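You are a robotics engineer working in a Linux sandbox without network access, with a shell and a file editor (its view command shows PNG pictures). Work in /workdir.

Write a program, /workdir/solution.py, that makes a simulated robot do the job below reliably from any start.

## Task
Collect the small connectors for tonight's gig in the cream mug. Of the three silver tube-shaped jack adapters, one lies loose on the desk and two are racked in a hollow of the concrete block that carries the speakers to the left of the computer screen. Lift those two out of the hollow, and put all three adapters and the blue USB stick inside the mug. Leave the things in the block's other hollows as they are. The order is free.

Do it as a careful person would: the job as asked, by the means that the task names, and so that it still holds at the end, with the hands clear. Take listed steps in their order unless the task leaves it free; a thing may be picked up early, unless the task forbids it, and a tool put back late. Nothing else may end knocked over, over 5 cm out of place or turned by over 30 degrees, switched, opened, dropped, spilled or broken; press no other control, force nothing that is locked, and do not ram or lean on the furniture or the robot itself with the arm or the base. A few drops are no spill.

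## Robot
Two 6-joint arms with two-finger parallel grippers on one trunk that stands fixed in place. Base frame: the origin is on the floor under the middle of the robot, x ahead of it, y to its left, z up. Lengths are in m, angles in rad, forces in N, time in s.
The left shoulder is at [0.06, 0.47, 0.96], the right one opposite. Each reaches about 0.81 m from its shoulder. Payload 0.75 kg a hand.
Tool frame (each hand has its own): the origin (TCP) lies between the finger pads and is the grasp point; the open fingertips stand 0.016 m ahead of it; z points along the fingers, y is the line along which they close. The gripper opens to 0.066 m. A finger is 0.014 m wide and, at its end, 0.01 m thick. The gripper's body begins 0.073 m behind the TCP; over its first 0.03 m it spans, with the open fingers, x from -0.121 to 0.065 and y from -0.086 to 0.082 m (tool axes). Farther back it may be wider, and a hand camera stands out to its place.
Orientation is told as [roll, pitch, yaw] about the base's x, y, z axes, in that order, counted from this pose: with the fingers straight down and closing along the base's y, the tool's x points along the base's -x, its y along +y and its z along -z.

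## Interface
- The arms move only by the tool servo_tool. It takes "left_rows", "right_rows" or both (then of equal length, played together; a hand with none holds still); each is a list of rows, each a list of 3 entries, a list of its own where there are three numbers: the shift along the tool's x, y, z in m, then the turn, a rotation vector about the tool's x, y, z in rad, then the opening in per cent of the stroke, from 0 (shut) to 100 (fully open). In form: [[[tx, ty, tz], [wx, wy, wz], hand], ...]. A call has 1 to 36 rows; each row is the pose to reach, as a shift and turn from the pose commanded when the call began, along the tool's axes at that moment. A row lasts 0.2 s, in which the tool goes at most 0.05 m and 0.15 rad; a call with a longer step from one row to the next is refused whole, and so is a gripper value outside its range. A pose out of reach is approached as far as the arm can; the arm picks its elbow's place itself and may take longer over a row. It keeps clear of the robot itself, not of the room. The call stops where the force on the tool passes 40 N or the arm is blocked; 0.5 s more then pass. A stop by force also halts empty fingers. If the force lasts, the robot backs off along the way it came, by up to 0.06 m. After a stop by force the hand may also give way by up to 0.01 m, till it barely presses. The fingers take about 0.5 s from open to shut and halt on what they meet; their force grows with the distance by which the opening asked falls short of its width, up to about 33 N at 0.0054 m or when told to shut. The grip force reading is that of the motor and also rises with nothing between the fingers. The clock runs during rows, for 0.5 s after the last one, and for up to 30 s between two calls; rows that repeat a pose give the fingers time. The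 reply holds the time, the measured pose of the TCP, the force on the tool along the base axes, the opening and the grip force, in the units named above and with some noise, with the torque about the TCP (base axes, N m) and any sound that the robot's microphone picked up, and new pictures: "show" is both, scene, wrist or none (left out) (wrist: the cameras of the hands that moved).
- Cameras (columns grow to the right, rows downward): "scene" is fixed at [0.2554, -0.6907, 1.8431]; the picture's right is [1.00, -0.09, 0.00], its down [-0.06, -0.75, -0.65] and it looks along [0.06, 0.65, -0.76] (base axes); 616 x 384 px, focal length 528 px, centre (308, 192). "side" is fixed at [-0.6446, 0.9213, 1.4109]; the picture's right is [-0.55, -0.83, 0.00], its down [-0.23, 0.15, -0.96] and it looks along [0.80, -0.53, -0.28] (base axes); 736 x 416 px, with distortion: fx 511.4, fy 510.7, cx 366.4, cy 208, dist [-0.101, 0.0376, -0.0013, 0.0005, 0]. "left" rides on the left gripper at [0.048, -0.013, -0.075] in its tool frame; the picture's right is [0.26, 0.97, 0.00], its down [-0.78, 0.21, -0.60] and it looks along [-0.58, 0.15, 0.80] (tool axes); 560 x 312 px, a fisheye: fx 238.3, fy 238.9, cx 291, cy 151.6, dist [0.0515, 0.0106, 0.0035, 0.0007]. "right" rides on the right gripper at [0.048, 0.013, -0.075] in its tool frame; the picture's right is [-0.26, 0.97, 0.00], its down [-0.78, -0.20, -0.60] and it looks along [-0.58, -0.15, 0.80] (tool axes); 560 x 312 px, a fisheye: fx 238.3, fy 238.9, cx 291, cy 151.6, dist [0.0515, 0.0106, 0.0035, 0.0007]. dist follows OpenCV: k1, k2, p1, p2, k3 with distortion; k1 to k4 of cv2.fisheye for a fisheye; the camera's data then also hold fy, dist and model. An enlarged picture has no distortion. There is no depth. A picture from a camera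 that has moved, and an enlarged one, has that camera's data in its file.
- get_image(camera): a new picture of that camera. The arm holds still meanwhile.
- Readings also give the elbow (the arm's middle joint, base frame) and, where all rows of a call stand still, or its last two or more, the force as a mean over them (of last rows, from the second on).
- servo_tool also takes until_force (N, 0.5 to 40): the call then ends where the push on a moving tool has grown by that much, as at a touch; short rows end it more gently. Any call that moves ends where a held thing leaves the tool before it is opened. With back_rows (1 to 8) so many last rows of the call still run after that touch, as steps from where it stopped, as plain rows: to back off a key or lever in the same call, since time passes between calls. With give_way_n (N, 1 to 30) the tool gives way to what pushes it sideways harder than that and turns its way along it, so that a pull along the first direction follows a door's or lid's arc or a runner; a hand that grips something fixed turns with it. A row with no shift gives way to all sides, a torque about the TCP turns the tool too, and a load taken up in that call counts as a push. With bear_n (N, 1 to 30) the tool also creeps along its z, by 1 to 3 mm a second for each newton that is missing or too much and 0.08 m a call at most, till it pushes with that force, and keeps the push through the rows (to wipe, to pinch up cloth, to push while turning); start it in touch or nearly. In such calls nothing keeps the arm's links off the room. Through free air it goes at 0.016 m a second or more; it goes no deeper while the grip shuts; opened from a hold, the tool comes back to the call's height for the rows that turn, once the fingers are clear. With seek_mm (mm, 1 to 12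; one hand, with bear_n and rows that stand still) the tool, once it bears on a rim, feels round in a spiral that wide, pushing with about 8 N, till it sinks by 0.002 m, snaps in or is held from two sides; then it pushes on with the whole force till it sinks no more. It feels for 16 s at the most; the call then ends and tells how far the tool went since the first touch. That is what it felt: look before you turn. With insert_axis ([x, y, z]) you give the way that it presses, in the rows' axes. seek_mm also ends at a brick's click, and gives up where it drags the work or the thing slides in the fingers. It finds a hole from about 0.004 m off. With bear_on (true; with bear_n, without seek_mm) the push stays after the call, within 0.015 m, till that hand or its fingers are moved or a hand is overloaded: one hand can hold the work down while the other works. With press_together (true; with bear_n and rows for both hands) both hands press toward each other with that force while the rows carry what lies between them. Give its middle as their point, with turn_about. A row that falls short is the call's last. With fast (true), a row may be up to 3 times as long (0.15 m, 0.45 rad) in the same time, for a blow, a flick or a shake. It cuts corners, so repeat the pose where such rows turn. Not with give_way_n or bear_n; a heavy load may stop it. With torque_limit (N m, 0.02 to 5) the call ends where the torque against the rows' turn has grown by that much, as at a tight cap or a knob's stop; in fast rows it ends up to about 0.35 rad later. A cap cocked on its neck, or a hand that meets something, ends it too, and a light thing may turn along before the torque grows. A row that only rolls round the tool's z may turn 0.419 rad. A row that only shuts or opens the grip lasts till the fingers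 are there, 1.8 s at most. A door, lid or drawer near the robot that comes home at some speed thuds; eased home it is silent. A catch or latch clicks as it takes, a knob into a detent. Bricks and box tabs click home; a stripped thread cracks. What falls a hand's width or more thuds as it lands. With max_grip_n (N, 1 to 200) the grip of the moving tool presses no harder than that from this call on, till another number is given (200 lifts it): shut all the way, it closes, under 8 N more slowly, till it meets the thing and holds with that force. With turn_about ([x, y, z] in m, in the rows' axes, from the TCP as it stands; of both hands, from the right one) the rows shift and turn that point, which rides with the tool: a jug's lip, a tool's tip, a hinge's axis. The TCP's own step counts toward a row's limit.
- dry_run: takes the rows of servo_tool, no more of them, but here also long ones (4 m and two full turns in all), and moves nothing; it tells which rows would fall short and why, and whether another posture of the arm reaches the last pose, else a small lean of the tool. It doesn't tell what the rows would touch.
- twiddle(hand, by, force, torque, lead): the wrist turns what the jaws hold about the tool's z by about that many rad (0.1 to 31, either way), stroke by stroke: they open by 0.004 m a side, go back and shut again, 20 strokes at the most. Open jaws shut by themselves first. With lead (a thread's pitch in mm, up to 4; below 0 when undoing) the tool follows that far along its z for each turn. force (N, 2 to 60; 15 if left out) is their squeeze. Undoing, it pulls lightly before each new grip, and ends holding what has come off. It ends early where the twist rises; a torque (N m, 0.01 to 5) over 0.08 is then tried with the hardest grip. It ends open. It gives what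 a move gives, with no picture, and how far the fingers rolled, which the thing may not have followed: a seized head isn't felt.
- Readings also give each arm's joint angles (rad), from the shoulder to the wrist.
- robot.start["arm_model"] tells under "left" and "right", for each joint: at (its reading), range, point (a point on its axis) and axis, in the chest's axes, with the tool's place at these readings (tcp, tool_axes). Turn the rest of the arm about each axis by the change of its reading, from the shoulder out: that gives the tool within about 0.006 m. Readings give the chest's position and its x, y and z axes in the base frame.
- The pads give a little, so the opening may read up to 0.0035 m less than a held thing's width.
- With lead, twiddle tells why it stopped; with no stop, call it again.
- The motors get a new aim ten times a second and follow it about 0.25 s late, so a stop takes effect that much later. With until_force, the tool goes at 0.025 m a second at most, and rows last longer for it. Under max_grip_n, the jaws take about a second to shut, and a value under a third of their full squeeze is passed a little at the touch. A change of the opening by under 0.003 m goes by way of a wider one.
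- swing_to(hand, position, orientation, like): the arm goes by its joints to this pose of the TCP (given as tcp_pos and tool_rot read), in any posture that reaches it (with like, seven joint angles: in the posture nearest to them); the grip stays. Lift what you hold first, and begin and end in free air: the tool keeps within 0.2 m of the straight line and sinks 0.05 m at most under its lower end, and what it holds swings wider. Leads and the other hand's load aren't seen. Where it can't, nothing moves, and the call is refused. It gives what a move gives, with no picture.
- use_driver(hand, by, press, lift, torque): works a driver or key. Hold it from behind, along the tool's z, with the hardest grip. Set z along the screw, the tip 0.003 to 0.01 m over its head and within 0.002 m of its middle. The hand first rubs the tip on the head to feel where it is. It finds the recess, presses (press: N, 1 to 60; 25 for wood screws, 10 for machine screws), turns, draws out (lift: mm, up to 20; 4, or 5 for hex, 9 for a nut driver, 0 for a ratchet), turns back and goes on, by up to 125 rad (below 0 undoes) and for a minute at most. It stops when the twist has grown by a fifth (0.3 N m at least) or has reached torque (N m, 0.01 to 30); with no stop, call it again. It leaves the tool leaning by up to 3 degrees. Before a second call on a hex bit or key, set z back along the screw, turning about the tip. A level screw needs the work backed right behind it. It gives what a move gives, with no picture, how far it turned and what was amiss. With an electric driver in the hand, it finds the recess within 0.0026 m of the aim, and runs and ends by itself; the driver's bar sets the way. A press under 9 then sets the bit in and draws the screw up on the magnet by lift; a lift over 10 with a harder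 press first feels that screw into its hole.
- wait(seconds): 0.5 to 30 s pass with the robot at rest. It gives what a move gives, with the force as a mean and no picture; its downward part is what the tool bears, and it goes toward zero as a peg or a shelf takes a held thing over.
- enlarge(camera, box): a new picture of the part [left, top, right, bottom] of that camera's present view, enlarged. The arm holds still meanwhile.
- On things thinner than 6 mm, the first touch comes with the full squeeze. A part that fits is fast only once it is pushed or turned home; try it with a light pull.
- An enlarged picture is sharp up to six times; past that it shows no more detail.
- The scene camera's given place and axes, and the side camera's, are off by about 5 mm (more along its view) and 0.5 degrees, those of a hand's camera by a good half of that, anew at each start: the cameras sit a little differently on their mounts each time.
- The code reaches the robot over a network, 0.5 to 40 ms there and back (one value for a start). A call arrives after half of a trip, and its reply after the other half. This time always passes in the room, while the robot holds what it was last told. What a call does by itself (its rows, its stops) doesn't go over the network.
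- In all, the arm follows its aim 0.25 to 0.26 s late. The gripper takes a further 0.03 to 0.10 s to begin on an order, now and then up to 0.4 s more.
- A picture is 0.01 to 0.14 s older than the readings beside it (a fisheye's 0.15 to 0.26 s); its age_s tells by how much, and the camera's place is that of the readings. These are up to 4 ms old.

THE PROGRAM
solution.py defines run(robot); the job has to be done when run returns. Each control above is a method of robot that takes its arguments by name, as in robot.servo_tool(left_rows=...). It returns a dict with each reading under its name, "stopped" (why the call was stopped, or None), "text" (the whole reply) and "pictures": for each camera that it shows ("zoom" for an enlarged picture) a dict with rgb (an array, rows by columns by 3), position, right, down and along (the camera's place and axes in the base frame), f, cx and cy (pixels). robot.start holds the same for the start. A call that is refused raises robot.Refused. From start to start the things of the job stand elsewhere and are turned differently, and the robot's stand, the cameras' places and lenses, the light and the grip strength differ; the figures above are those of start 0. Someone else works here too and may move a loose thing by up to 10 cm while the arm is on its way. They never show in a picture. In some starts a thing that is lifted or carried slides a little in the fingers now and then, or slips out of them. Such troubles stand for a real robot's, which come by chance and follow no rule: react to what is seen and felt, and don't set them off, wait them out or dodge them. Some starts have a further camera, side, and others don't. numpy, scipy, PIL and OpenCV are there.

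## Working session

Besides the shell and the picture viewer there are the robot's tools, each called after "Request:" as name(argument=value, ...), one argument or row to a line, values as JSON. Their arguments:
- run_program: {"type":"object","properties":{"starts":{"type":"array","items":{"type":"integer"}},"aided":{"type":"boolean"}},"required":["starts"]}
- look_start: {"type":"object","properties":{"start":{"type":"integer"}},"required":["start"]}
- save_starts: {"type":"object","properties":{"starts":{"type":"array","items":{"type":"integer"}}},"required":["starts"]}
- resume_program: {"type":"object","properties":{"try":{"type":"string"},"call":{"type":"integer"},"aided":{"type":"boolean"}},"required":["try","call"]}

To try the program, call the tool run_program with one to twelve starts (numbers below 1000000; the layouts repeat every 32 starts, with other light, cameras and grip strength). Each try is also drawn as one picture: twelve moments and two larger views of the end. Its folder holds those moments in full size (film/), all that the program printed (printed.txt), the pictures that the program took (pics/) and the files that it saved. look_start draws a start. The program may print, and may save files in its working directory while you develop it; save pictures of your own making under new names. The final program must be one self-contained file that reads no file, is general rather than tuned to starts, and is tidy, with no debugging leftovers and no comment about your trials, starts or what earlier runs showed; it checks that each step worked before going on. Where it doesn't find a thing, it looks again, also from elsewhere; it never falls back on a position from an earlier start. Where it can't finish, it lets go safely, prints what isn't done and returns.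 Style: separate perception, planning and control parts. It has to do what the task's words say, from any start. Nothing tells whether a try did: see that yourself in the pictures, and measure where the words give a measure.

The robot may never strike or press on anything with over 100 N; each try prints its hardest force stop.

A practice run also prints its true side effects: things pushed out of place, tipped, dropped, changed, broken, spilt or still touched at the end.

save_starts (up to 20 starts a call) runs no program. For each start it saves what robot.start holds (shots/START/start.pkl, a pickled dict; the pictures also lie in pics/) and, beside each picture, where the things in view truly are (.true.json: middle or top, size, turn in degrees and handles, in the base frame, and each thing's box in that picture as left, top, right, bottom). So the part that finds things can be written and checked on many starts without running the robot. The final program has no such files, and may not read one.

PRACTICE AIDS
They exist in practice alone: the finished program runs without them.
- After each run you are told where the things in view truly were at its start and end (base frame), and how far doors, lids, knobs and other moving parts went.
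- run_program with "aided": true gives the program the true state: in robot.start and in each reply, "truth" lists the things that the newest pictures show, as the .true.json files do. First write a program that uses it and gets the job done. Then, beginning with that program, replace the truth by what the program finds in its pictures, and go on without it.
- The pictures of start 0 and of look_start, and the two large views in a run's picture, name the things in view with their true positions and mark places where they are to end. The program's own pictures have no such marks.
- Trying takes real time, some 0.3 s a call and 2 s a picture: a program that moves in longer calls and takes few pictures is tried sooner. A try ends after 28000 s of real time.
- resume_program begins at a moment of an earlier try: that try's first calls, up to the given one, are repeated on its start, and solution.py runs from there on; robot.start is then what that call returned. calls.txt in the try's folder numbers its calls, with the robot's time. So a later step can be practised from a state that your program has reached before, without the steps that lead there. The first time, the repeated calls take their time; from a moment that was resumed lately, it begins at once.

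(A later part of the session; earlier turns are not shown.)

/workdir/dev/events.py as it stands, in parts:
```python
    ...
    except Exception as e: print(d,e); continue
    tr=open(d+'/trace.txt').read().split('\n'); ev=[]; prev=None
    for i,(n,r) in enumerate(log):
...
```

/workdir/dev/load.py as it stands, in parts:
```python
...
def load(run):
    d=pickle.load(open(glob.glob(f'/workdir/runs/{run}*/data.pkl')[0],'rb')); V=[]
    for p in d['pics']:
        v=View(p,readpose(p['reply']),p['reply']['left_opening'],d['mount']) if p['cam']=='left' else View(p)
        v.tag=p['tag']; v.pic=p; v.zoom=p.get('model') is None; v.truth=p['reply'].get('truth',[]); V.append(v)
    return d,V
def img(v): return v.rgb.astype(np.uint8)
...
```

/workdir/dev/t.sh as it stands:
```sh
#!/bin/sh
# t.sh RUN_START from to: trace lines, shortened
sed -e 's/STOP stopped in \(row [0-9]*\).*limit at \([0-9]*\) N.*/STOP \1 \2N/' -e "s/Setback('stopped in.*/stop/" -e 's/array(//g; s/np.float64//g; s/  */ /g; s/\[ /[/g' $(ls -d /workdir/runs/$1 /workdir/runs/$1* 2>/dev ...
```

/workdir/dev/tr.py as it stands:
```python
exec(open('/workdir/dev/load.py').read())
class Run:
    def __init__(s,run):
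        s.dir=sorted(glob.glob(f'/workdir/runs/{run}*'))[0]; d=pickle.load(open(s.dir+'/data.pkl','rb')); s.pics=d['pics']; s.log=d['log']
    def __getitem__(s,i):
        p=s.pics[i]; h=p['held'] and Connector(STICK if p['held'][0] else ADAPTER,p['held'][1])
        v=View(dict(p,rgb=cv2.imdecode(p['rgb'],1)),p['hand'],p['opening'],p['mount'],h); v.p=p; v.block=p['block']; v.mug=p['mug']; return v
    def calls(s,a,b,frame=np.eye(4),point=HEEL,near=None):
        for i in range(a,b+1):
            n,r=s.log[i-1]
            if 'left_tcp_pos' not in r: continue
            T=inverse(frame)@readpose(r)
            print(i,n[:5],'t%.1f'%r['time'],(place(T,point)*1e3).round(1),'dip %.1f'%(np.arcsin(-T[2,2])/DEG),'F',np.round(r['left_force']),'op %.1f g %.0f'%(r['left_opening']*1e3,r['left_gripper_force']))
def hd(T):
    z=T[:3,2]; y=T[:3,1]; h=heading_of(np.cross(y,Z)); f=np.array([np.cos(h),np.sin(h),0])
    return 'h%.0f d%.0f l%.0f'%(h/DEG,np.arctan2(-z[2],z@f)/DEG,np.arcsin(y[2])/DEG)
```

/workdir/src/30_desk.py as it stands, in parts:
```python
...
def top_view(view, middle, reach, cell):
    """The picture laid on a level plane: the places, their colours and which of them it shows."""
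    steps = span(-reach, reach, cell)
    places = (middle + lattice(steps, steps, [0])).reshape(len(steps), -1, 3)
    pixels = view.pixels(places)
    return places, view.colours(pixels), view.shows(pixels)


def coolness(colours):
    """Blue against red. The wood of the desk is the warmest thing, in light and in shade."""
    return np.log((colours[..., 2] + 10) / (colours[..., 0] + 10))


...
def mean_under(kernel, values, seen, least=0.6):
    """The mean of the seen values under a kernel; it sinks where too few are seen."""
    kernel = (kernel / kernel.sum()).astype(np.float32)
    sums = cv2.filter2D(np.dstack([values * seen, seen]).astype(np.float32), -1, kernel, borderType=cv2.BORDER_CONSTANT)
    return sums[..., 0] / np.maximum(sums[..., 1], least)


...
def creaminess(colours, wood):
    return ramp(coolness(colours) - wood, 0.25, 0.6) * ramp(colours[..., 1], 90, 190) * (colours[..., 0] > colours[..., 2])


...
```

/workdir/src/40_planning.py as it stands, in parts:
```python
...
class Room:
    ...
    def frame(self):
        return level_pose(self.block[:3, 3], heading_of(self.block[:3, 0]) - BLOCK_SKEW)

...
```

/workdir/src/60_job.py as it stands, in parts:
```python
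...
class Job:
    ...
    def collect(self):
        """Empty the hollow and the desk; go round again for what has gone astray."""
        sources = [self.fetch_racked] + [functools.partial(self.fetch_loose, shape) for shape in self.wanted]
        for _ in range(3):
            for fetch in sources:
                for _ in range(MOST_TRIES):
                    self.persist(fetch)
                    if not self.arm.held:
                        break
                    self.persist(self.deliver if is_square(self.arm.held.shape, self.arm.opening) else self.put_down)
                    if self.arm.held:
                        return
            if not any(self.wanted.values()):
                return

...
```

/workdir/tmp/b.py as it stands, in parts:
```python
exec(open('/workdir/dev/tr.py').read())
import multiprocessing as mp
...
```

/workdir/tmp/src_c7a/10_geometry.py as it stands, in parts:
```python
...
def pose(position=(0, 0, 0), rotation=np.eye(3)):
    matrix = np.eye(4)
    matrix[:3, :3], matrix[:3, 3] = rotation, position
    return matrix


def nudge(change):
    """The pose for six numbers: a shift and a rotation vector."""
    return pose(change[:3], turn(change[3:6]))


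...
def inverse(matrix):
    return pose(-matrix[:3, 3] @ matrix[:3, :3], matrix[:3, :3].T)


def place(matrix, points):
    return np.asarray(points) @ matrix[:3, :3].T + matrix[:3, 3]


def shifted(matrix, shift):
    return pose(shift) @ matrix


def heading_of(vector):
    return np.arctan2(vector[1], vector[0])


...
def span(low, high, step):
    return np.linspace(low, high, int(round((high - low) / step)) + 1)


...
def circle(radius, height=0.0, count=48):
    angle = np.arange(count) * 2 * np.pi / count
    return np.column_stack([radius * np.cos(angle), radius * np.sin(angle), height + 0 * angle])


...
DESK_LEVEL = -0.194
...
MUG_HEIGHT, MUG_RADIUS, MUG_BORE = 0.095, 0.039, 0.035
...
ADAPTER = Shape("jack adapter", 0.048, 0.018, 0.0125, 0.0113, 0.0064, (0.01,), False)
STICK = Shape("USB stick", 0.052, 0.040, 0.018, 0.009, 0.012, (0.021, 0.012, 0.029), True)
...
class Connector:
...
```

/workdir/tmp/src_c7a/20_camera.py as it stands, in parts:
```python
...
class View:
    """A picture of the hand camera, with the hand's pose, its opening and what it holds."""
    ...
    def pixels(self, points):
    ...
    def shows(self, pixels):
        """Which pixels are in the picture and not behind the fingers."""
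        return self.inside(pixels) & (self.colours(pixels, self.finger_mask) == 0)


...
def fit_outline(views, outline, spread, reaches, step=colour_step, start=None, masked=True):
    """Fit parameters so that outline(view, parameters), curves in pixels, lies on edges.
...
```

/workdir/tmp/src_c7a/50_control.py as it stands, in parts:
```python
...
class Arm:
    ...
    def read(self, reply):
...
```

```bash
cd /workdir && dev/t.sh 035_start134 0 140 140 | head -60; cat dev/load.py
```

```text
3 calibrate
10 find_mount p2 ([-0.5, -4.2, 4.5, 0.1, 0.1, -0.2]), (0.86)) 1.6s
10 locate_block
13 find_block p3 ([690.2, 245.6, 1024.9, -2.5, -2.9, 28.1]), (0.94)) 6.3s
13 locate_mug
16 find_mug p4 ([485.6, -6.3, 816. ]), 0.27) 0.8s
19 find_mug p5 ([433.9, 64. , 833. ]), 0.17) 0.7s
22 find_mug p6 ([498.4, -16.1, 818.3]), 0.39) 0.7s
25 find_mug p7 ([442.4, -137.5, 819.5]), 0.2) 0.8s
28 find_mug p8 ([491.9, 1. , 819.7]), 0.18) 0.6s
31 find_mug p9 ([495.3, -21.2, 817. ]), 0.26) 0.5s
34 find_mug p10 ([492.3, 27.4, 821.3]), 0.23) 0.8s
34 EXC in locate_mug Setback('the mug was not found')
34 locate_mug
37 find_mug p11 ([484. , -4.5, 818.1]), 0.27) 0.6s
40 find_mug p12 ([436.3, 63.5, 829.9]), 0.15) 0.7s
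43 find_mug p13 ([499.5, -17.2, 817.9]), 0.35) 0.6s
46 find_mug p14 ([414.1, -96.3, 847.1]), 0.24) 0.5s
49 find_mug p15 ([490.3, 1.1, 821.8]), 0.19) 0.8s
52 find_mug p16 ([494.9, -20.4, 817.2]), 0.24) 0.6s
55 find_mug p17 ([652.8, 29.7, 841.9]), 0.25) 0.8s
55 EXC in locate_mug Setback('the mug was not found')
55 locate_mug
58 find_mug p18 ([484.2, -5.4, 817.5]), 0.27) 0.7s
61 find_mug p19 ([434.2, 63.1, 831.8]), 0.15) 0.8s
64 find_mug p20 ([499.1, -15.6, 818. ]), 0.43) 1.0s
66 find_mug p21 ([495.5, -23.8, 802.1]), 0.33) 0.3s
69 find_mug p22 ([414.3, -97. , 847.8]), 0.28) 0.8s
72 find_mug p23 ([490.2, 2.6, 823. ]), 0.19) 0.7s
75 find_mug p24 ([494.9, -21.2, 816.9]), 0.25) 0.8s
78 find_mug p25 ([492.3, 27. , 821.5]), 0.24) 0.9s
78 EXC in locate_mug Setback('the mug was not found')
78 locate_mug
81 find_mug p26 ([484.3, -5.7, 816.6]), 0.29) 0.7s
84 find_mug p27 ([432.8, 81.4, 842.6]), 0.16) 0.7s
87 find_mug p28 ([498.9, -15.9, 818.1]), 0.44) 1.0s
89 find_mug p29 ([497.2, -25. , 801.3]), 0.34) 0.5s
92 find_mug p30 ([415.2, -99.8, 842.3]), 0.23) 0.9s
95 find_mug p31 ([489.7, 3. , 823.8]), 0.17) 0.9s
98 find_mug p32 ([495. , -20.8, 817. ]), 0.26) 1.0s
101 find_mug p33 ([491.4, 28.3, 822.8]), 0.27) 1.0s
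101 EXC in locate_mug Setback('the mug was not found')
101 locate_mug
104 find_mug p34 ([484.9, -6. , 816.3]), 0.3) 0.7s
107 find_mug p35 ([435.4, 44.7, 818.8]), 0.16) 0.9s
111 find_mug p36 ([498. , -15.4, 817.7]), 0.48) 0.9s
113 find_mug p37 ([501.3, -31.3, 797.2]), 0.7) 0.3s
113 with_handle p37 135 0.0s
113 fetch_racked
113 look_into_hollow
126 find_barrel_faces p44 0.74[1.9 19.4 6.5] 0.71[6.8 -19.6 6.4] 0.29[113. 1.7 7. ] j[692 283 1000] y-58 t90 m[488 -30 847] y132 t0 j[714 25
126 plan_barrel_grasp p44 h0 d6 l0 heel [18.8 -18.6 3.8] op 20 gap 2.8 0.4s
126 plan_barrel_grasp p44 h0 d18 l0 heel [13.9 18.4 3.8] op 20 gap 2.8 0.4s
126 plan_barrel_grasp p44 h0 d6 l0 heel [18.8 -18.6 3.8] op 20 gap 2.8 0.3s
126 take_barrel
135 steer p46 heel [-12.2 -19. 10. ] miss [-0.2 -0.4 0.2] F [5. -4. -1.]
import glob,pickle,sys,time,json
sys.path.insert(0,'/workdir/dev'); from sheet import sheet
for _f in sorted(glob.glob('/workdir/src/*.py')): exec(compile(open(_f).read(),_f,'exec'))
np.set_printoptions(precision=4,suppress=True,linewidth=170)
def oldview(p,mount=np.eye(4)): return View(p,pose(p['tcp'],p['R']),p['open'],mount)
def readpose(r,side='left'): return pose(r[side+'_tcp_pos'],Rotation.from_euler('xyz',r[side+'_tool_rot']).as_matrix()@FINGERS_DOWN)
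def six(T): return np.r_[T[:3,3]*1e3,turn_vector(T[:3,:3])/DEG].round(1)
def draw(v,curves,k=2,col=(0,255,0),im=None,gamma=1,r=1):
    if im is None: im=cv2.resize((255*(v.rgb/255)**gamma).astype(np.uint8),None,fx=k,fy=k,interpolation=cv2.INTER_CUBIC)
    for u in np.vstack(curves):
        if np.all(abs(u)<1e4): cv2.circle(im,tuple(np.round((u+.5)*k-.5).astype(int).tolist()),r,col,-1)
    return im
def load(run):
    d=pickle.load(open(glob.glob(f'/workdir/runs/{run}*/data.pkl')[0],'rb')); V=[]
    for p in d['pics']:
        v=View(p,readpose(p['reply']),p['reply']['left_opening'],d['mount']) if p['cam']=='left' else View(p)
        v.tag=p['tag']; v.pic=p; v.zoom=p.get('model') is None; v.truth=p['reply'].get('truth',[]); V.append(v)
    return d,V
def img(v): return v.rgb.astype(np.uint8)
def trueblock(c): return level_pose(np.array([.743,.219,.994])+c+turn(28*DEG*Z)@[-.13,.1069,0],28*DEG)
def truefaces(truth,B0):
    o=[]
    for t in truth:
        if t['name']=='jack adapter' and t['centre'][2]>.95:
            a=np.radians(t['yaw']+90); o.append(np.r_[place(inverse(B0),np.array(t['centre'])-.024*np.array([np.cos(a),np.sin(a),0]))[:2]*1e3,t['yaw']+62].round(1))
    return o
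```

```bash
cd /workdir && cat > tmp/m.py <<'E'
exec(open('dev/tr.py').read())
ims=[]
for run,idx in (('035_start131',(4,7,56)),('035_start134',(4,21,37))):
    R=Run(run)
    for i in idx:
        v=R[i]; ims.append(img(v))
rows=[np.hstack(ims[:3]),np.hstack(ims[3:])]
cv2.imwrite('tmp/z.png',np.vstack(rows)[...,::-1])
E
python3 tmp/m.py
```

```text
(no output)
```

View /workdir/tmp/z.png

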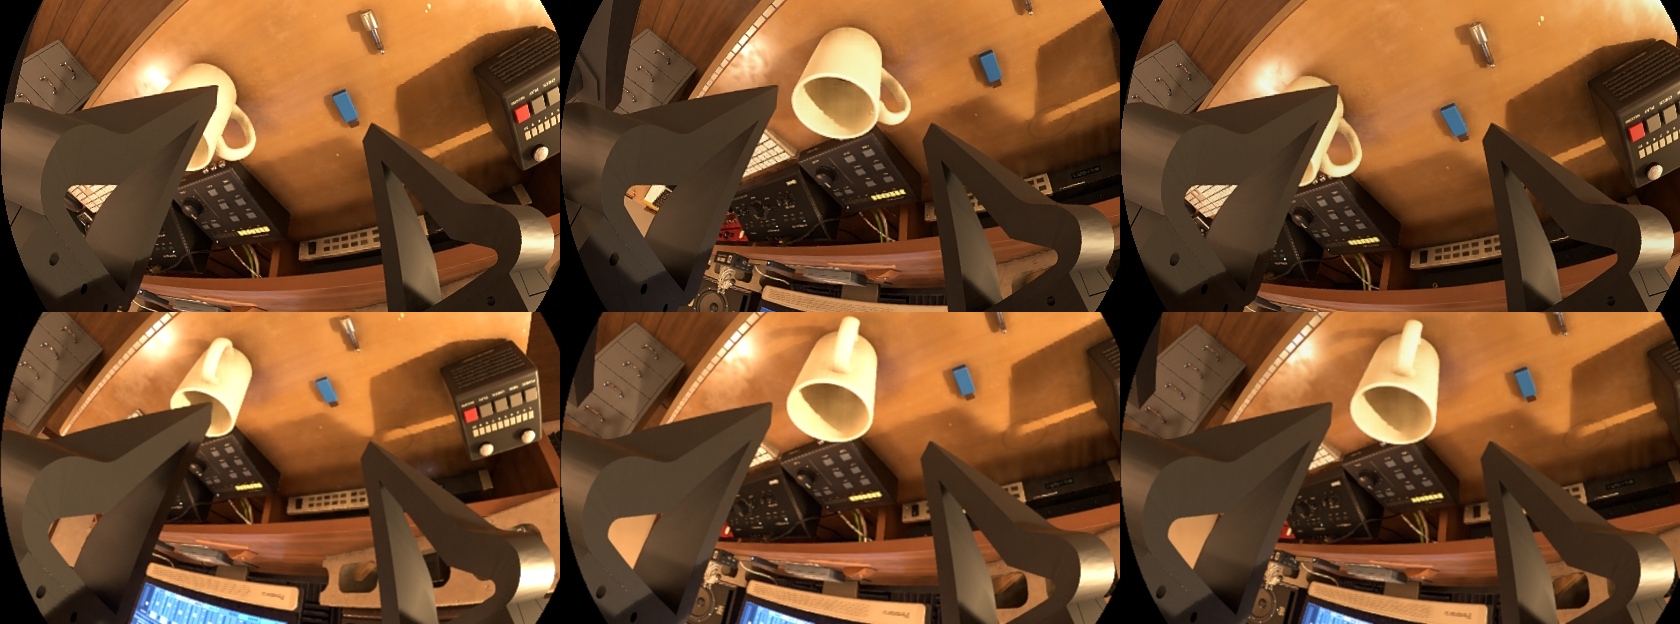

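```bash
cd /workdir && ls runs | tr '\n' ' '; echo; cat src/10_geometry.py | sed -n 1,400p | grep -n -i -E "mug|handle|def circle|def lattice|def span|def nudge|FREE_SIGHT|CAMERA" ; sed -n '/^def circle/,/^$/p;/^def lattice/,/^$/p' src/10_geometry.py; cat src/50_control.py
```

```text
003_start6 004_start6 005_start19 006_start32 006_start48 006_start6 007_start10 007_start14 007_start3 008_start33 009_start33 010_start33 011_start33 011_start36 011_start40 011_start52 012_start40 013_start33 014_start33 015_start33 016_start33 017_start33 018_start33 019_start32 020_start64 021_start65 021_start66 021_start68 022_start65 023_start65 024_start68 025_start33 026_start33 027_start33 028_start33 029_start33 030_start33 031_start52 032_start52 033_start1 033_start16 033_start52 034_start1 034_start101 034_start104 034_start113 034_start116 034_start122 035_start131 035_start134 035_start139 
1:"""Collect three jack adapters and a USB stick in the mug.
4:move is steered by the hand camera, against the outline of a known shape.
44:def nudge(change):
72:    At roll 0 the fingers close sideways and the camera hangs below them.
85:def lattice(*axes):
89:def span(low, high, step):
110:def circle(radius, height=0.0, count=48):
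159:HEEL = TIP + 0.007 * X                      # the tips' edge on the camera's side
160:CAMERA = np.array([0.048, -0.013, -0.075])
161:FREE_SIGHT = unit(np.array([-0.27, 0.06, 0.96]))    # the middle of what it sees past the fingers
165:    box_points((0.02, -0.028, -0.095), (0.066, 0.002, -0.068), 0.02),       # the camera
182:def finger_edge(back, opening, finger, camera_side, outer):
185:    x = 0.0093 + 0.195 * back if camera_side else -0.0007 - 0.365 * back
245:# --- the mug (its frame: x towards the handle, the origin under its middle) ---
247:MUG_HEIGHT, MUG_RADIUS, MUG_BORE = 0.095, 0.039, 0.035
248:HANDLE_BOX = ((0.0, -0.009, 0.018), (0.078, 0.009, 0.088))
249:HANDLE_LOOP = np.array([(0.05, 0, 0.08), (0.06, 0, 0.078), (0.068, 0, 0.07), (0.072, 0, 0.056), (0.068, 0, 0.042)])
def lattice(*axes):
    return np.stack(np.meshgrid(*axes, indexing="ij"), -1).reshape(-1, len(axes))

def circle(radius, height=0.0, count=48):
    angle = np.arange(count) * 2 * np.pi / count
    return np.column_stack([radius * np.cos(angle), radius * np.sin(angle), height + 0 * angle])



# =============================================================================
# Control
# =============================================================================

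ROW_TIME = 0.2
EMPTY = 0.003       # shut fingers that read less than this hold nothing


class Arm:
    """One arm, steered by its joints so that their sag and friction can be made up for.

    A driven joint stops short of its command by its sag and by its friction band.
    Both come from a model of the load, with a part that is learnt while moving.
    """

    SETTLED = np.array([0.0012, 0.0015, 0.002, 0.004, 0.003, 0.006])
    MOST_LEARNT = np.array([0.02, 0.008])

    def __init__(self, robot, side):
        self.robot, self.side = robot, side
        self.learnt = np.zeros((6, 2))
        self.doubt = np.tile(np.diag([0.005, 0.002]) ** 2, (6, 1, 1))
        self.held = None
        self.read(robot.start)
        self.grip = 100.0 * min(self.opening / STROKE, 1.0)
        self.synchronise()

    def read(self, reply):
        angles = reply[self.side + "_tool_rot"]
        self.tool = pose(reply[self.side + "_tcp_pos"], Rotation.from_euler("xyz", angles).as_matrix() @ FINGERS_DOWN)
        self.joint_readings = reply[self.side + "_joint angles"]
        self.joints = joint_angles(self.tool, self.side)
        if self.joints is None:
            self.joints = np.delete(self.joint_readings, 2)
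        self.opening = reply[self.side + "_opening"]

    def hand(self):
        """Points of the hand and of what it holds, in the tool frame."""
        return np.vstack([hand_points(self.opening)] + ([self.held.points()] if self.held else []))

    def synchronise(self):
        """Command the pose that the hand has, so that the command is known exactly."""
        self.driven = np.zeros(6)
        self.command = self.command_for(self.joints, 0)
        angles = Rotation.from_matrix(self.command[:3, :3] @ FINGERS_DOWN).as_euler("xyz")
        with contextlib.suppress(self.robot.Refused):
            self.read(self.robot.swing_to(hand=self.side, position=self.command[:3, 3].tolist(),
                                          orientation=angles.tolist(), like=list(self.joint_readings)))

    def command_for(self, joints, driven):
        """The pose to command so that joints driven one way (or 0: at rest) come to these angles."""
        _, wrist, tool = arm_points(joints, self.side)
        lever = np.hypot(*((wrist + tool[:3, 3]) / 2 - SHOULDER[self.side])[:2])
        sag = self.learnt[:, 0] + [0, 0.008 - 0.068 * lever, -0.006, 0, 0, 0]
        band = self.learnt[:, 1] + [0.002, 0.003 + 0.033 * lever, 0.006, 0.003, 0.003, 0.002]
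        return tool_pose(joints + sag + driven * band, self.side)

    def learn(self, short, distance):
        """Update each driven joint's sag and band from how far it fell short (a Kalman step)."""
        self.doubt[:, 0, 0] += (0.0005 + 0.015 * min(distance, 0.5)) ** 2
        for joint in np.flatnonzero(self.driven):
            effect = np.array([1, self.driven[joint]])
            gain = self.doubt[joint] @ effect / (effect @ self.doubt[joint] @ effect + 0.002 ** 2)
            self.learnt[joint] = np.clip(self.learnt[joint] + gain * short[joint], -self.MOST_LEARNT, self.MOST_LEARNT)
            self.doubt[joint] += np.diag([0, 0.0003 ** 2]) - np.outer(gain, effect @ self.doubt[joint])

    def send(self, commands):
        """Play tool poses as rows."""
        for first in range(0, len(commands), 36):
            part = commands[first:first + 36]
            steps = [inverse(self.command) @ command for command in part]
            rows = [[step[:3, 3].tolist(), turn_vector(step[:3, :3]).tolist(), self.grip] for step in steps]
            reply = self.robot.servo_tool(**{self.side + "_rows": rows})
            self.command = part[-1]
            self.read(reply)
            halted = reply["stopped"] or "out of reach" in reply["text"]
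            if halted:
                self.synchronise()
            if self.held and self.opening < EMPTY:
                lost, self.held = self.held, None
                raise Setback(f"the {lost.shape.name} has slipped out of the fingers")
            if halted:
                raise Setback(reply["stopped"] or "a pose is out of reach")

    def follow(self, path, free=True):
        """Drive through joint angles.

        A free move, one without a touch, is learnt from and ends with the joints eased
        into the middle of their friction bands, where they do not creep.
        """
        start = reached = self.joints
        commands = [self.command]
        for joints in path:
            change = joints - reached
            self.driven = np.where(np.abs(change) > self.SETTLED, np.sign(change), self.driven)
            if len(commands) == 1:
                commands.append(self.command_for(start, self.driven))
            reached = np.where(change * self.driven > 0, joints, reached)
            commands.append(self.command_for(reached, self.driven))
        commands += [commands[-1]] * 2
        if free:
            commands.append(self.command_for(reached, 0))
        self.send(in_rows(commands))
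        if free:
            self.learn(reached - self.joints, np.abs(reached - start).max())
            self.driven = np.zeros(6)

    def settle(self, target, within):
        """Correct what is left of a move, unless something is in the way."""
        goal, learnt, misses = self.solve(target), self.learnt.copy(), []
        for _ in range(4):
            miss = inverse(self.tool) @ target
            misses.append(max(np.linalg.norm(place(miss, TIP) - TIP), np.linalg.norm(turn_vector(miss[:3, :3])) / 20))
            if misses[-1] < within:
                return
            if len(misses) > 2 and misses[-1] > 0.7 * misses[-3]:
                self.learnt = learnt
                return
            self.follow([goal])

    def solve(self, target):
        joints = joint_angles(target, self.side)
        if joints is None or (joints < JOINT_LOW).any() or (joints > JOINT_HIGH).any():
            raise Setback("a pose is out of reach")
        return joints

    def travel(self, target, room=None):
        """Go to a pose by the joints, round the room's obstacles if they are known."""
        goal = self.solve(target)
        self.follow((plan_route(room, self.joints, goal, self.hand()) if room else joint_line(self.joints, goal))[1:])
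        self.settle(target, 0.005)

    def move(self, target, speed=0.05, within=0.0008):
        """Go to a pose in a straight line."""
        self.follow(self.line_to(target, speed))
        self.settle(target, within)

    def press(self, target, speed=0.015):
        """Go towards a pose in a straight line, as far as the soft joints push."""
        self.follow(self.line_to(target, speed), free=False)

    def line_to(self, target, speed):
        path = np.array([self.solve(step) for step in straight_line(self.tool, target, speed * ROW_TIME)])
        if np.abs(np.diff(path, axis=0, prepend=[self.joints])).max() > 0.8:
            raise Setback("the wrist would have to flip")
        return path

    def touch_down(self, farthest):
        """Go on along the fingers in small steps until the hand is held up; gives the level of the touch."""
        start, hand = self.tool, self.hand()
        level = lowest(start, hand)
        for depth in np.arange(0.003, farthest, 0.003):
            goal, before = backed(start, depth / start[2, 2]), level
            self.press(goal)
            level = lowest(self.tool, hand)
            if level - lowest(goal, hand) > 0.0035 and before - level < 0.0012:
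                return level
        raise Setback("the fingers did not meet the desk")

    def set_opening(self, opening):
        self.grip = float(np.clip(100 * opening / STROKE, 0, 100))
        self.send([self.command] * 3)

    def feels_something(self):
        """Shut the fingers and tell whether something is between them."""
        self.set_opening(0)
        return self.opening > EMPTY

    def release(self, opening):
        self.held = None
        self.set_opening(opening)


def in_rows(poses):
    """The poses after the first, with more between them where a step is too long for one row."""
    return [step for start, end in zip(poses, poses[1:]) for step in straight_line(start, end, 0.045, 0.14)]


class Eyes:
    """The camera on the working hand."""

    def __init__(self, robot, arm):
        self.robot, self.arm = robot, arm
        self.mount = np.eye(4)
        self.wide = None

    def view_of(self, picture):
        return View(picture, self.arm.tool, self.arm.opening, self.mount, self.arm.held)

    def look(self):
        self.wide = self.view_of(self.robot.get_image(camera="left")["pictures"]["left"])
        return self.wide

    def look_closely(self, points):
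        """An enlarged picture round these points."""
        size = self.wide.size
        pixels = self.wide.pixels(place(self.wide.hand @ inverse(self.arm.tool), points))
        half = np.clip(np.ptp(pixels, axis=0).max() / 2, size[0] / 12, size.min() / 2)
        middle = np.clip((pixels.min(0) + pixels.max(0)) / 2, half, size - half)
        box = [int(edge) for edge in np.r_[middle - half, middle + half]]
        return self.view_of(self.robot.enlarge(camera="left", box=box)["pictures"]["zoom"])
```

```bash
cd /workdir && cat > dev/mugcases.py <<'E'
exec(open('/workdir/dev/tr.py').read())
import os
def build():
    out=[]
    for d in sorted(glob.glob('/workdir/runs/0[123]*')):
        if not os.path.exists(d+'/trace.txt'): continue
        R=Run(os.path.basename(d)); last=[]
        for i,p in enumerate(R.pics):
            if p.get('model')!='fisheye' or p.get('tag') not in('locate_mug','search','fetch_loose','deliver') or p.get('block') is None: continue
            m=[t for t in p.get('truth') or [] if t['name']=='mug']
            if not m: continue
            key=np.r_[p['hand'][:3,3],m[0]['centre']]
            if any(np.abs(key-k).max()<.008 for k in last): continue
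            last.append(key); out.append((os.path.basename(d),i,p,m[0]))
    pickle.dump(out,open('/workdir/tmp/mugcases.pkl','wb')); return out
def cases():
    for run,i,p,m in pickle.load(open('/workdir/tmp/mugcases.pkl','rb')):
        h=p['held'] and Connector(STICK if p['held'][0] else ADAPTER,p['held'][1])
        v=View(dict(p,rgb=cv2.imdecode(p['rgb'],1)),p['hand'],p['opening'],p['mount'],h)
        v.name='%s:%d'%(run.replace('_start','/'),i); v.tag=p['tag']; v.true=np.array(m['centre'])-[0,0,.047]; v.yaw=m['yaw']; v.desk=p['block'][2,3]+DESK_LEVEL; v.mug=p['mug']
        yield v
E
cat > tmp/m.py <<'E'
exec(open('dev/mugcases.py').read())
import collections
o=build(); print(len(o),collections.Counter(r for r,*_ in o),collections.Counter(p['tag'] for _,_,p,_ in o))
print(o[0][3])
E
python3 tmp/m.py; sed -n 195,303p src/10_geometry.py
```

```text
354 Counter({'035_start134': 36, '033_start1': 34, '033_start16': 25, '034_start1': 25, '027_start33': 23, '034_start116': 23, '021_start65': 21, '034_start113': 19, '033_start52': 18, '034_start101': 18, '021_start66': 17, '035_start139': 17, '034_start104': 16, '021_start68': 15, '034_start122': 15, '020_start64': 13, '035_start131': 10, '025_start33': 5, '024_start68': 4}) Counter({'fetch_loose': 176, 'deliver': 90, 'locate_mug': 54, 'search': 34})
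{'name': 'mug', 'centre': [0.379, -0.068, 0.847], 'size': [0.116, 0.078, 0.095], 'yaw': -79.0, 'tilt': 0, 'foot_top_z': [0.8, 0.895], 'handles': [[0.39, -0.12, 0.855]]}
    foot = lattice((-0.0237, 0.0183), (0.008, 0.027), (-0.062, -0.071))
    return np.vstack(edges + [(np.vstack([root, foot]) + opening / 2 * Y) * [1, finger, 1]])


# --- the block (its frame: x into the hollows, y to the left, z up; the origin
#     is on the floor of the leftmost hollow, in the middle of its mouth) ------

HOLLOWS = ((0.0, 0.0407), (-0.1082, 0.0425), (-0.2173, 0.0412))     # middle, half width
HOLLOW_HEIGHT = 0.0498
HOLLOW_FILLET = 0.0167
HOLLOW_FLOOR = 0.0008
HOLLOW_ROOM = ((-1, -0.0415, HOLLOW_FLOOR), (1, 0.0415, 0.0486))    # what the leftmost one leaves the fingers
BLOCK_SIDES = (-0.305, 0.0916)
BLOCK_FOOT, BLOCK_TOP = -0.022, 0.070


def hollow_outline(middle, half_width, step=0.003):
    """The mouth of a hollow, as a closed run of points."""
    corners = []
    for quarter, (left, up) in enumerate(((1, 1), (-1, 1), (-1, -1), (1, -1))):
        angle = np.linspace(quarter, quarter + 1, 12) * np.pi / 2
        centre = np.array([left * (half_width - HOLLOW_FILLET), up * (HOLLOW_HEIGHT / 2 - HOLLOW_FILLET)])
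        corners.append(centre + HOLLOW_FILLET * np.column_stack([np.cos(angle), np.sin(angle)]))
    loop = np.vstack(corners + corners[:1])[:49] + [middle, HOLLOW_HEIGHT / 2]
    run = np.r_[0, np.cumsum(np.linalg.norm(np.diff(loop, axis=0), axis=1))]
    at = np.arange(0, run[-1], step)
    return np.column_stack([0 * at, np.interp(at, run, loop[:, 0]), np.interp(at, run, loop[:, 1])])


def in_hollow(points):
    """How far points in the block's frame are inside the nearest hollow's walls."""
    up = np.abs(points[..., 2] - HOLLOW_HEIGHT / 2) - HOLLOW_HEIGHT / 2 + HOLLOW_FILLET
    return np.max([HOLLOW_FILLET - corner_distance(np.abs(points[..., 1] - middle) - half_width + HOLLOW_FILLET, up)
                   for middle, half_width in HOLLOWS], axis=0)


# --- the workplace (its frame: the block's origin, turned square to the desk) -

BLOCK_SKEW = 28 * DEG
DESK_LEVEL = -0.194
DESK_CORNER = (-0.283, 0.098)       # its front left one
FURNITURE = (       # turn, low corner, high corner
    (BLOCK_SKEW, (0.0, BLOCK_SIDES[0], BLOCK_FOOT), (0.3, BLOCK_SIDES[1], 0.8)),    # block and speakers
    (0.0, (0.0, -1.5, -0.05), (0.5, 0.11, -0.015)),                                 # shelf
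    (0.0, (0.0, 0.07, -0.2), (0.5, 0.11, -0.02)),                                   # its side
    (12 * DEG, (-0.085, -0.013, -0.2), (0.02, 0.09, -0.098)),                       # recorder
    (0.0, (-0.085, -1.5, -0.2), (0.2, -0.355, -0.13)),                              # audio interface
    (0.0, (-0.205, -1.5, -0.2), (0.0, -0.52, -0.17)))                               # keyboard


# --- the mug (its frame: x towards the handle, the origin under its middle) ---

MUG_HEIGHT, MUG_RADIUS, MUG_BORE = 0.095, 0.039, 0.035
HANDLE_BOX = ((0.0, -0.009, 0.018), (0.078, 0.009, 0.088))
HANDLE_LOOP = np.array([(0.05, 0, 0.08), (0.06, 0, 0.078), (0.068, 0, 0.07), (0.072, 0, 0.056), (0.068, 0, 0.042)])


# --- the connectors (frame: x along the thing, z up; the origin is in the
#     middle of the blunt end) -------------------------------------------------

@dataclasses.dataclass(frozen=True)
class Shape:
    """A thick body with a thin plug."""
    name: str
    length: float
    body_length: float
    width: float
    height: float
    plug_width: float
    grips: tuple        # where along it the fingers may take it, best first
    blue: bool

    def parts(self):
        """The body's and the plug's box."""
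        body, plug = np.array([0, self.width, self.height]) / 2, np.array([0, self.plug_width, self.height / 2]) / 2
        return (-body, body + self.body_length * X), (self.body_length * X - plug, plug + self.length * X)

    def points(self):
        return np.vstack([box_points(low, high, 0.02) for low, high in self.parts()])


ADAPTER = Shape("jack adapter", 0.048, 0.018, 0.0125, 0.0113, 0.0064, (0.01,), False)
STICK = Shape("USB stick", 0.052, 0.040, 0.018, 0.009, 0.012, (0.021, 0.012, 0.029), True)
AXIS_HEIGHT = HOLLOW_FLOOR + ADAPTER.height / 2      # of an adapter in the hollow
BARREL_RADIUS, SOCKET_RADIUS = 0.006, 0.0018


@dataclasses.dataclass
class Connector:
    shape: Shape
    pose: np.ndarray

    def points(self):
        return place(self.pose, self.shape.points())

    def at(self, along):
        return place(self.pose, along * X)

    def middle(self):
        return self.at(self.shape.length / 2)

    def seen_from(self, frame):
        return Connector(self.shape, inverse(frame) @ self.pose)


def ring(radius, first=0.0, last=2 * np.pi, count=32):
    """Points of a circle round the x axis, counted from the top."""
    angle = np.linspace(first, last, count, endpoint=False) + (last - first) / count / 2
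    return radius * np.column_stack([0 * angle, np.sin(angle), np.cos(angle)])
```

```bash
cd /workdir && cat > tmp/m.py <<'E'
exec(open('dev/mugcases.py').read())
V=list(cases()); seen=set(); ims=[]
def crop(v,mug,size=150):
    px=v.pixels(mug+np.vstack([circle(.04,0),circle(.04,.095)])); c=(px.min(0)+px.max(0))/2; h=np.ptp(px,axis=0).max()*.8
    M=np.array([[size/2/h,0,size/2-c[0]*size/2/h],[0,size/2/h,size/2-c[1]*size/2/h]])
    return cv2.warpAffine(img(v),M,(size,size),flags=cv2.INTER_CUBIC),M
rng=np.random.default_rng(0)
for v in [V[i] for i in sorted(rng.choice(len(V),66,replace=False))]:
    im,M=crop(v,v.true); cv2.putText(im,v.name,(2,10),0,.35,(0,255,255)); ims.append(im)
cv2.imwrite('tmp/z.png',np.vstack([np.hstack(ims[i:i+11]) for i in range(0,66,11)])[...,::-1])
E
python3 tmp/m.py
```

```text
(no output)
```

View /workdir/tmp/z.png

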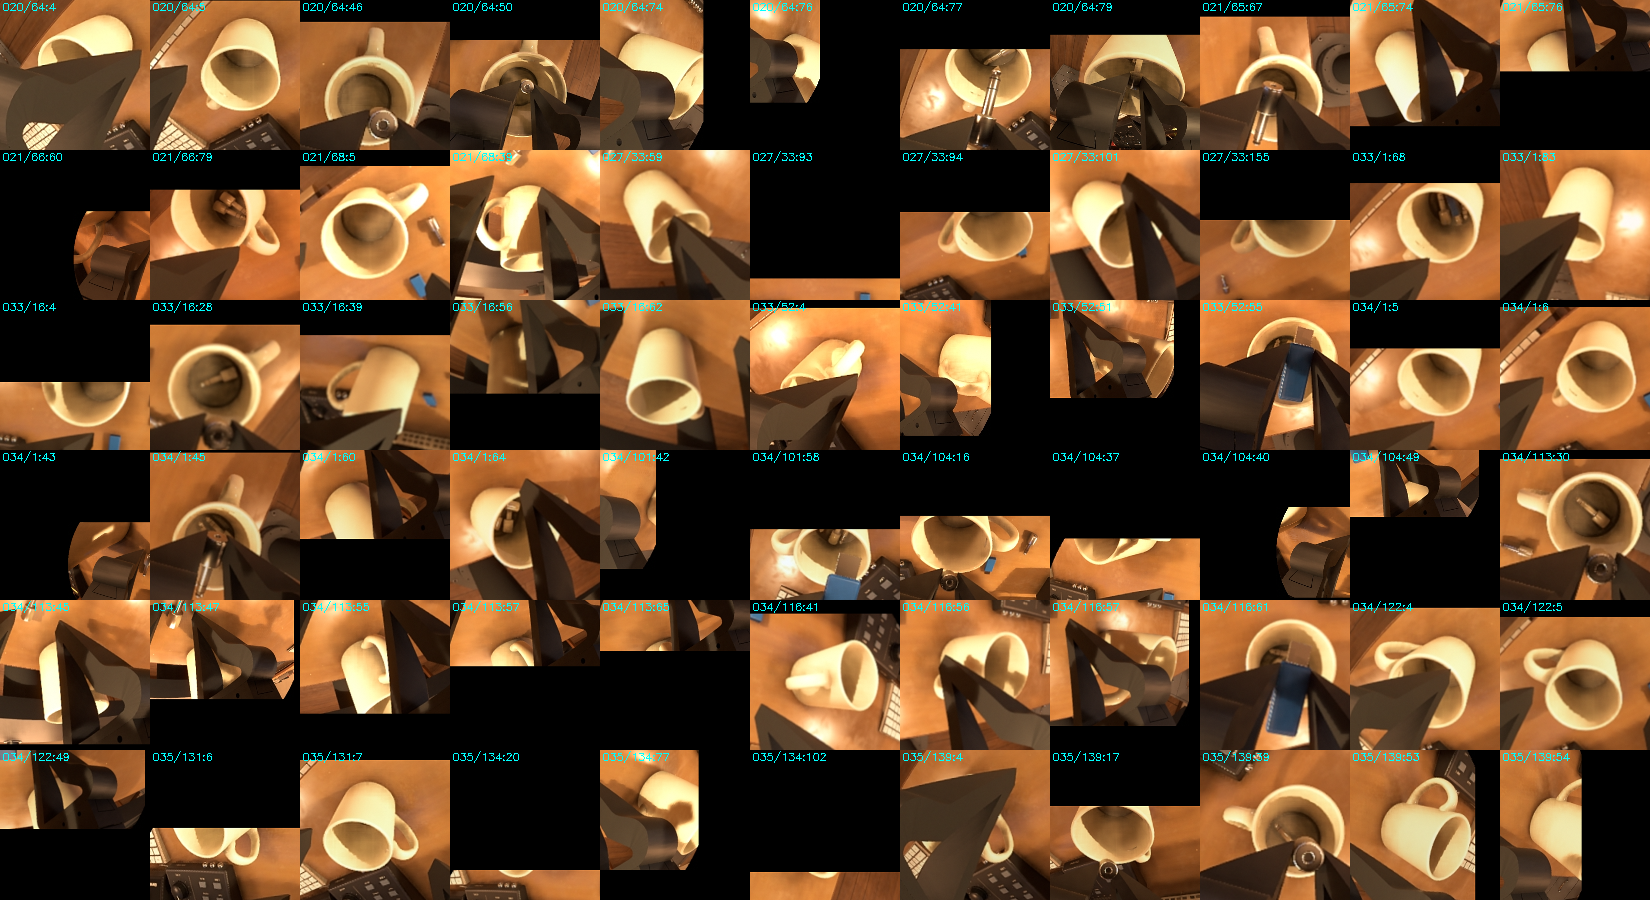

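```bash
cd /workdir && cat > tmp/newmug.py <<'E'
def mug_edges(camera):
    """The bore's edge and the silhouette of a mug as a camera sees them; all in the mug's frame."""
    facing, half = heading_of(camera), np.arccos(min(MUG_RADIUS / np.hypot(*camera[:2]), 1))

    def arc(radius, height, first, last):
        angle = facing + np.linspace(first, last, int(abs(last - first) / 0.13) + 2)
        return np.column_stack([radius * np.cos(angle), radius * np.sin(angle), height + 0 * angle])

    top, foot = arc(MUG_RADIUS, MUG_HEIGHT, half, 2 * np.pi - half), arc(MUG_RADIUS, 0.003, -half, half)
    edges = [arc(MUG_BORE, MUG_HEIGHT, 2 * np.pi, 0), top]
    if half > 0.7:
        edges += [foot, np.linspace(top[-1], foot[0], 10), np.linspace(foot[-1], top[0], 10)]
    return edges


def fit_mug(view, guess):
    edges = mug_edges(place(inverse(guess), view.camera[:3, 3]))

    def outline(view, change):
        moved = guess @ pose(MUG_HEIGHT * Z) @ nudge(np.r_[change, 0]) @ pose(-MUG_HEIGHT * Z)
        return [view.pixels(place(moved, edge)) for edge in edges]

    change, merit = fit_outline([view], outline, [0.008, 0.008, 0.012, 0.04, 0.04],
                                (0.025, 0.02, 0.014, 0.01, 0.007, 0.005), rising_step)
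    cv=outline(view,change); 
    return shifted(guess, change[:3]), merit, view.shows(cv[0]).mean(), cv, change


def find_mug(view, around, reach, rises=(-0.012, 0, 0.012), count=2):
    cell, fits = 0.0015, []
    steps = span(-0.048, 0.048, cell)
    radius = np.hypot(*np.meshgrid(steps, steps))
    for rise in rises:
        places, colours, seen = top_view(view, around + (MUG_HEIGHT + rise) * Z, reach + 0.048, cell)
        if seen.mean() < 0.05:
            continue
        cream = creaminess(colours, np.percentile(coolness(colours[seen]), 10))
        rim, outside, inside = (mean_under((radius > low) & (radius < high), cream, seen) for low, high in
                                ((MUG_BORE, MUG_RADIUS), (MUG_RADIUS + 0.002, 0.047), (0.026, MUG_BORE - 0.002)))
        score = (rim - 0.5 * (outside + inside)) * (np.abs(places - around)[..., :2].max(-1) <= reach)
        for _ in range(count):
            best = np.unravel_index(score.argmax(), score.shape)
            fits.append(fit_mug(view, pose(places[best] - MUG_HEIGHT * Z))+(score[best],rim[best]))
            score[np.linalg.norm(places - places[best], axis=-1) < 0.015] = -1
    return fits
E
cat > tmp/m.py <<'E'
exec(open('dev/mugcases.py').read())
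old=find_mug
exec(open('tmp/newmug.py').read())
rng=np.random.default_rng(0); out=[]
t=time.time()
for v in cases():
    around=np.r_[v.true[:2]+rng.uniform(-.07,.07,2),v.desk]
    o=old(v,around,.13); n=find_mug(v,around,.13)
    vis=v.shows(v.pixels(v.true+circle(MUG_BORE,MUG_HEIGHT))).mean()
    out.append(dict(name=v.name,tag=v.tag,true=v.true,vis=vis,old=o,new=n))
pickle.dump(out,open('tmp/mugres.pkl','wb')); print(time.time()-t)
E
python3 tmp/m.py
cat > tmp/m2.py <<'E'
import pickle,numpy as np
out=pickle.load(open('tmp/mugres.pkl','rb'))
def err(T,c): return np.linalg.norm(T[:2,3]-c['true'][:2]) if T is not None else 1
def rep(name,f):
    r=[(c,)+f(c) for c in out]
    good=[m for c,T,m in r if c['vis']>.7 and err(T,c)<.035]; miss=[(c['name'],round(m,2)) for c,T,m in r if c['vis']>.7 and err(T,c)>=.035]
    mid=[m for c,T,m in r if .4<c['vis']<=.7 and err(T,c)<.035]
    bad=sorted([(round(float(m),2),c['name'],round(c['vis'],2).item(),int(err(T,c)*1e3)) for c,T,m in r if err(T,c)>=.035],reverse=True)
    print(name,'clear',len(good),np.percentile(good,[0,2,10,50]).round(2),'miss',miss,'| half',len(mid),sum(.4<c['vis']<=.7 for c in out),np.percentile(mid,[0,10,25,50]).round(2)); print('   false',bad[:8])
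rep('old',lambda c:c['old'])
def best(fn): return lambda c:max([(f[0],fn(*f)) for f in c['new']],key=lambda p:p[1],default=(None,0))
rep('merit',best(lambda T,m,vis,cv,ch,s,rim:m))
rep('merit*vis',best(lambda T,m,vis,cv,ch,s,rim:m*min(vis/.6,1)))
rep('merit*vis*rim',best(lambda T,m,vis,cv,ch,s,rim:m*min(vis/.6,1)*min(rim/.6,1)))
rep('merit*rim',best(lambda T,m,vis,cv,ch,s,rim:m*min(rim/.8,1)))
E
python3 tmp/m2.py
```

```text
Traceback (most recent call last):
  File "/workdir/tmp/m.py", line 8, in <module>
    o=old(v,around,.13); n=find_mug(v,around,.13)
  File "/workdir/src/30_desk.py", line 164, in find_mug
    mug, merit = fit_mug(view, pose(places[best] - MUG_HEIGHT * Z))
    ^^^^^^^^^^
ValueError: too many values to unpack (expected 2)
Traceback (most recent call last):
  File "/workdir/tmp/m2.py", line 2, in <module>
    out=pickle.load(open('tmp/mugres.pkl','rb'))
                    ~~~~^^^^^^^^^^^^^^^^^^^^^^^
FileNotFoundError: [Errno 2] No such file or directory: 'tmp/mugres.pkl'
```

```bash
cd /workdir && sed -i 's/def fit_mug(/def fit_mug2(/; s/fits.append(fit_mug(/fits.append(fit_mug2(/' tmp/newmug.py && python3 tmp/m.py && python3 tmp/m2.py
```

```text
243.9016134738922
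old clear 96 [0.2  0.37 0.52 0.65] miss [('035/134:7', np.float64(0.24)), ('035/134:21', np.float64(0.16))] | half 71 76 [0.27 0.47 0.5  0.62]
   false [(0.75, '034/116:47', 0.25, 35), (0.64, '035/131:56', 0.38, 43), (0.62, '034/113:45', 0.25, 42), (0.43, '034/101:49', 0.0, 140), (0.42, '021/65:76', 0.0, 111), (0.41, '033/52:4', 0.27, 88), (0.38, '035/139:63', 0.21, 37), (0.36, '034/116:4', 0.33, 85)]
merit clear 95 [0.26 0.45 0.53 0.66] miss [('035/134:7', np.float64(0.21)), ('035/134:8', np.float64(0.31)), ('035/134:21', np.float64(0.14))] | half 70 76 [0.32 0.46 0.58 0.64]
   false [(0.75, '034/113:45', 0.25, 41), (0.61, '034/116:47', 0.25, 37), (0.41, '033/16:52', 0.33, 56), (0.34, '033/16:39', 0.44, 73), (0.31, '035/134:8', 0.75, 107), (0.31, '035/134:4', 0.58, 53), (0.3, '033/16:48', 0.0, 68), (0.28, '035/139:64', 0.0, 67)]
merit*vis clear 96 [0.26 0.41 0.53 0.66] miss [('035/134:7', np.float64(0.21)), ('035/134:21', np.float64(0.14))] | half 69 76 [0.22 0.42 0.51 0.61]
   false [(0.44, '034/116:47', 0.25, 37), (0.37, '034/113:45', 0.25, 41), (0.31, '035/134:4', 0.58, 53), (0.29, '033/16:39', 0.44, 73), (0.27, '035/134:10', 0.58, 55), (0.25, '035/139:63', 0.21, 95), (0.24, '034/101:39', 0.54, 77), (0.23, '035/139:72', 0.0, 117)]
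merit*vis*rim clear 96 [0.22 0.41 0.53 0.66] miss [('035/134:7', np.float64(0.16)), ('035/134:21', np.float64(0.14))] | half 70 76 [0.18 0.38 0.51 0.61]
   false [(0.34, '034/113:45', 0.25, 41), (0.27, '035/134:10', 0.58, 55), (0.27, '034/116:47', 0.25, 37), (0.25, '035/139:63', 0.21, 95), (0.24, '034/101:39', 0.54, 77), (0.23, '035/139:72', 0.0, 117), (0.23, '035/139:64', 0.0, 67), (0.23, '033/16:52', 0.33, 141)]
merit*rim clear 96 [0.19 0.37 0.52 0.65] miss [('035/134:7', np.float64(0.12)), ('035/134:21', np.float64(0.12))] | half 71 76 [0.21 0.33 0.55 0.63]
   false [(0.51, '034/113:45', 0.25, 41), (0.28, '034/116:47', 0.25, 37), (0.27, '035/134:10', 0.58, 55), (0.26, '035/139:64', 0.0, 67), (0.25, '035/139:72', 0.0, 117), (0.23, '033/16:52', 0.33, 141), (0.22, '035/139:63', 0.21, 95), (0.22, '035/131:56', 0.38, 42)]
```

```bash
cd /workdir && cat > tmp/m.py <<'E'
exec(open('dev/mugcases.py').read())
exec(open('tmp/newmug.py').read())
rng=np.random.default_rng(0); out=pickle.load(open('tmp/mugres.pkl','rb'))
t=time.time()
for v,c in zip(cases(),out):
    around=np.r_[v.true[:2]+rng.uniform(-.07,.07,2),v.desk]
    c['new']=find_mug(v,around,.13,(-.032,-.016,0,.016),1); c['desk']=v.desk
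pickle.dump(out,open('tmp/mugres.pkl','wb')); print(time.time()-t)
E
python3 tmp/m.py && python3 tmp/m2.py && cat > tmp/m3.py <<'E'
import pickle,numpy as np,collections
out=pickle.load(open('tmp/mugres.pkl','rb')); d=collections.defaultdict(list)
for c in out:
    if not c['new']: continue
    f=max(c['new'],key=lambda f:f[1]*min(f[2]/.6,1))
    if f[1]*min(f[2]/.6,1)>.5: d[c['name'].split(':')[0]].append(round((f[0][2,3]-c['desk'])*1e3))
for k,v in d.items(): print(k,v)
E
python3 tmp/m3.py
```

```text
169.67943263053894
old clear 96 [0.2  0.37 0.52 0.65] miss [('035/134:7', np.float64(0.24)), ('035/134:21', np.float64(0.16))] | half 71 76 [0.27 0.47 0.5  0.62]
   false [(0.75, '034/116:47', 0.25, 35), (0.64, '035/131:56', 0.38, 43), (0.62, '034/113:45', 0.25, 42), (0.43, '034/101:49', 0.0, 140), (0.42, '021/65:76', 0.0, 111), (0.41, '033/52:4', 0.27, 88), (0.38, '035/139:63', 0.21, 37), (0.36, '034/116:4', 0.33, 85)]
merit clear 98 [0.42 0.46 0.53 0.66] miss [] | half 70 76 [0.24 0.43 0.55 0.65]
   false [(0.7, '034/113:45', 0.25, 56), (0.64, '033/52:4', 0.27, 42), (0.59, '034/116:47', 0.25, 45), (0.55, '021/66:67', 0.58, 36), (0.49, '034/116:57', 0.31, 35), (0.43, '034/116:6', 0.0, 38), (0.43, '021/68:39', 0.67, 45), (0.41, '033/16:52', 0.33, 56)]
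merit*vis clear 98 [0.42 0.46 0.53 0.66] miss [] | half 70 76 [0.22 0.4  0.49 0.6 ]
   false [(0.55, '021/66:67', 0.58, 36), (0.43, '034/116:47', 0.25, 45), (0.43, '021/68:39', 0.67, 45), (0.39, '034/113:45', 0.25, 103), (0.38, '034/104:46', 0.15, 41), (0.37, '034/116:57', 0.31, 35), (0.28, '035/134:10', 0.58, 48), (0.28, '021/65:74', 0.06, 49)]
merit*vis*rim clear 98 [0.42 0.45 0.52 0.66] miss [] | half 70 76 [0.18 0.4  0.49 0.6 ]
   false [(0.55, '021/66:67', 0.58, 36), (0.43, '021/68:39', 0.67, 45), (0.41, '035/134:87', 0.21, 37), (0.39, '034/113:45', 0.25, 103), (0.38, '034/104:46', 0.15, 41), (0.34, '034/116:57', 0.31, 35), (0.28, '035/134:10', 0.58, 48), (0.27, '034/116:47', 0.25, 45)]
merit*rim clear 98 [0.32 0.39 0.52 0.65] miss [] | half 70 76 [0.2  0.4  0.52 0.62]
   false [(0.54, '021/66:67', 0.58, 36), (0.51, '034/113:45', 0.25, 103), (0.43, '021/68:39', 0.67, 45), (0.34, '034/116:57', 0.31, 35), (0.31, '033/52:6', 0.08, 38), (0.29, '033/52:4', 0.27, 42), (0.28, '035/134:10', 0.58, 48), (0.28, '034/116:47', 0.25, 45)]
020/64 [-10, -4, 0, -13, -5]
021/65 [-18, -20, -5, -2, -9, -6, -9, -8, -7, -7]
021/66 [-11, -7, 2, -1, -3, -7, -13, -4]
021/68 [-6, -4, 2, 0, -5, -3, 0, -1, -2]
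024/68 [-6, -6, -2, -16]
025/33 [-17, -19, -4, -3]
027/33 [-18, -20, -6, -11, -8, -6, -10, -7, -6, -8, -8, -8]
033/1 [-23, -26, -3, -2, -5, -11, -8, -6, -10, -6, -9, -7, -7, -6, -6, -9, -4, -2]
033/16 [12, 7, 4, 3, 7, 4, 7, 5, 9, 7]
033/52 [-9, 1, 0, 2, -2, 0, -2, 0, 1]
034/1 [-23, -26, -2, 0, -5, -3, -8, -7, -5]
034/101 [22, 20, 17, 18, 22]
034/104 [-15, -13, 4, 0, 2, -13, -6, -3]
034/113 [0, 2, 6, 6, 3, -4, -2, 1, 1]
034/116 [-9, 0, -1, -1, -3, -2, -3, -3, 0]
034/122 [11, 12, 5, 5, 3, 4, 9, 4, 8]
035/131 [-33, -24, 1, -1, -13, -13, -15]
035/134 [-38, -34, -41, -28, -36, -10, -10, -22, -21, -17, -17, -14]
035/139 [11, 6, 5, 9, 11, 8, 13]
```

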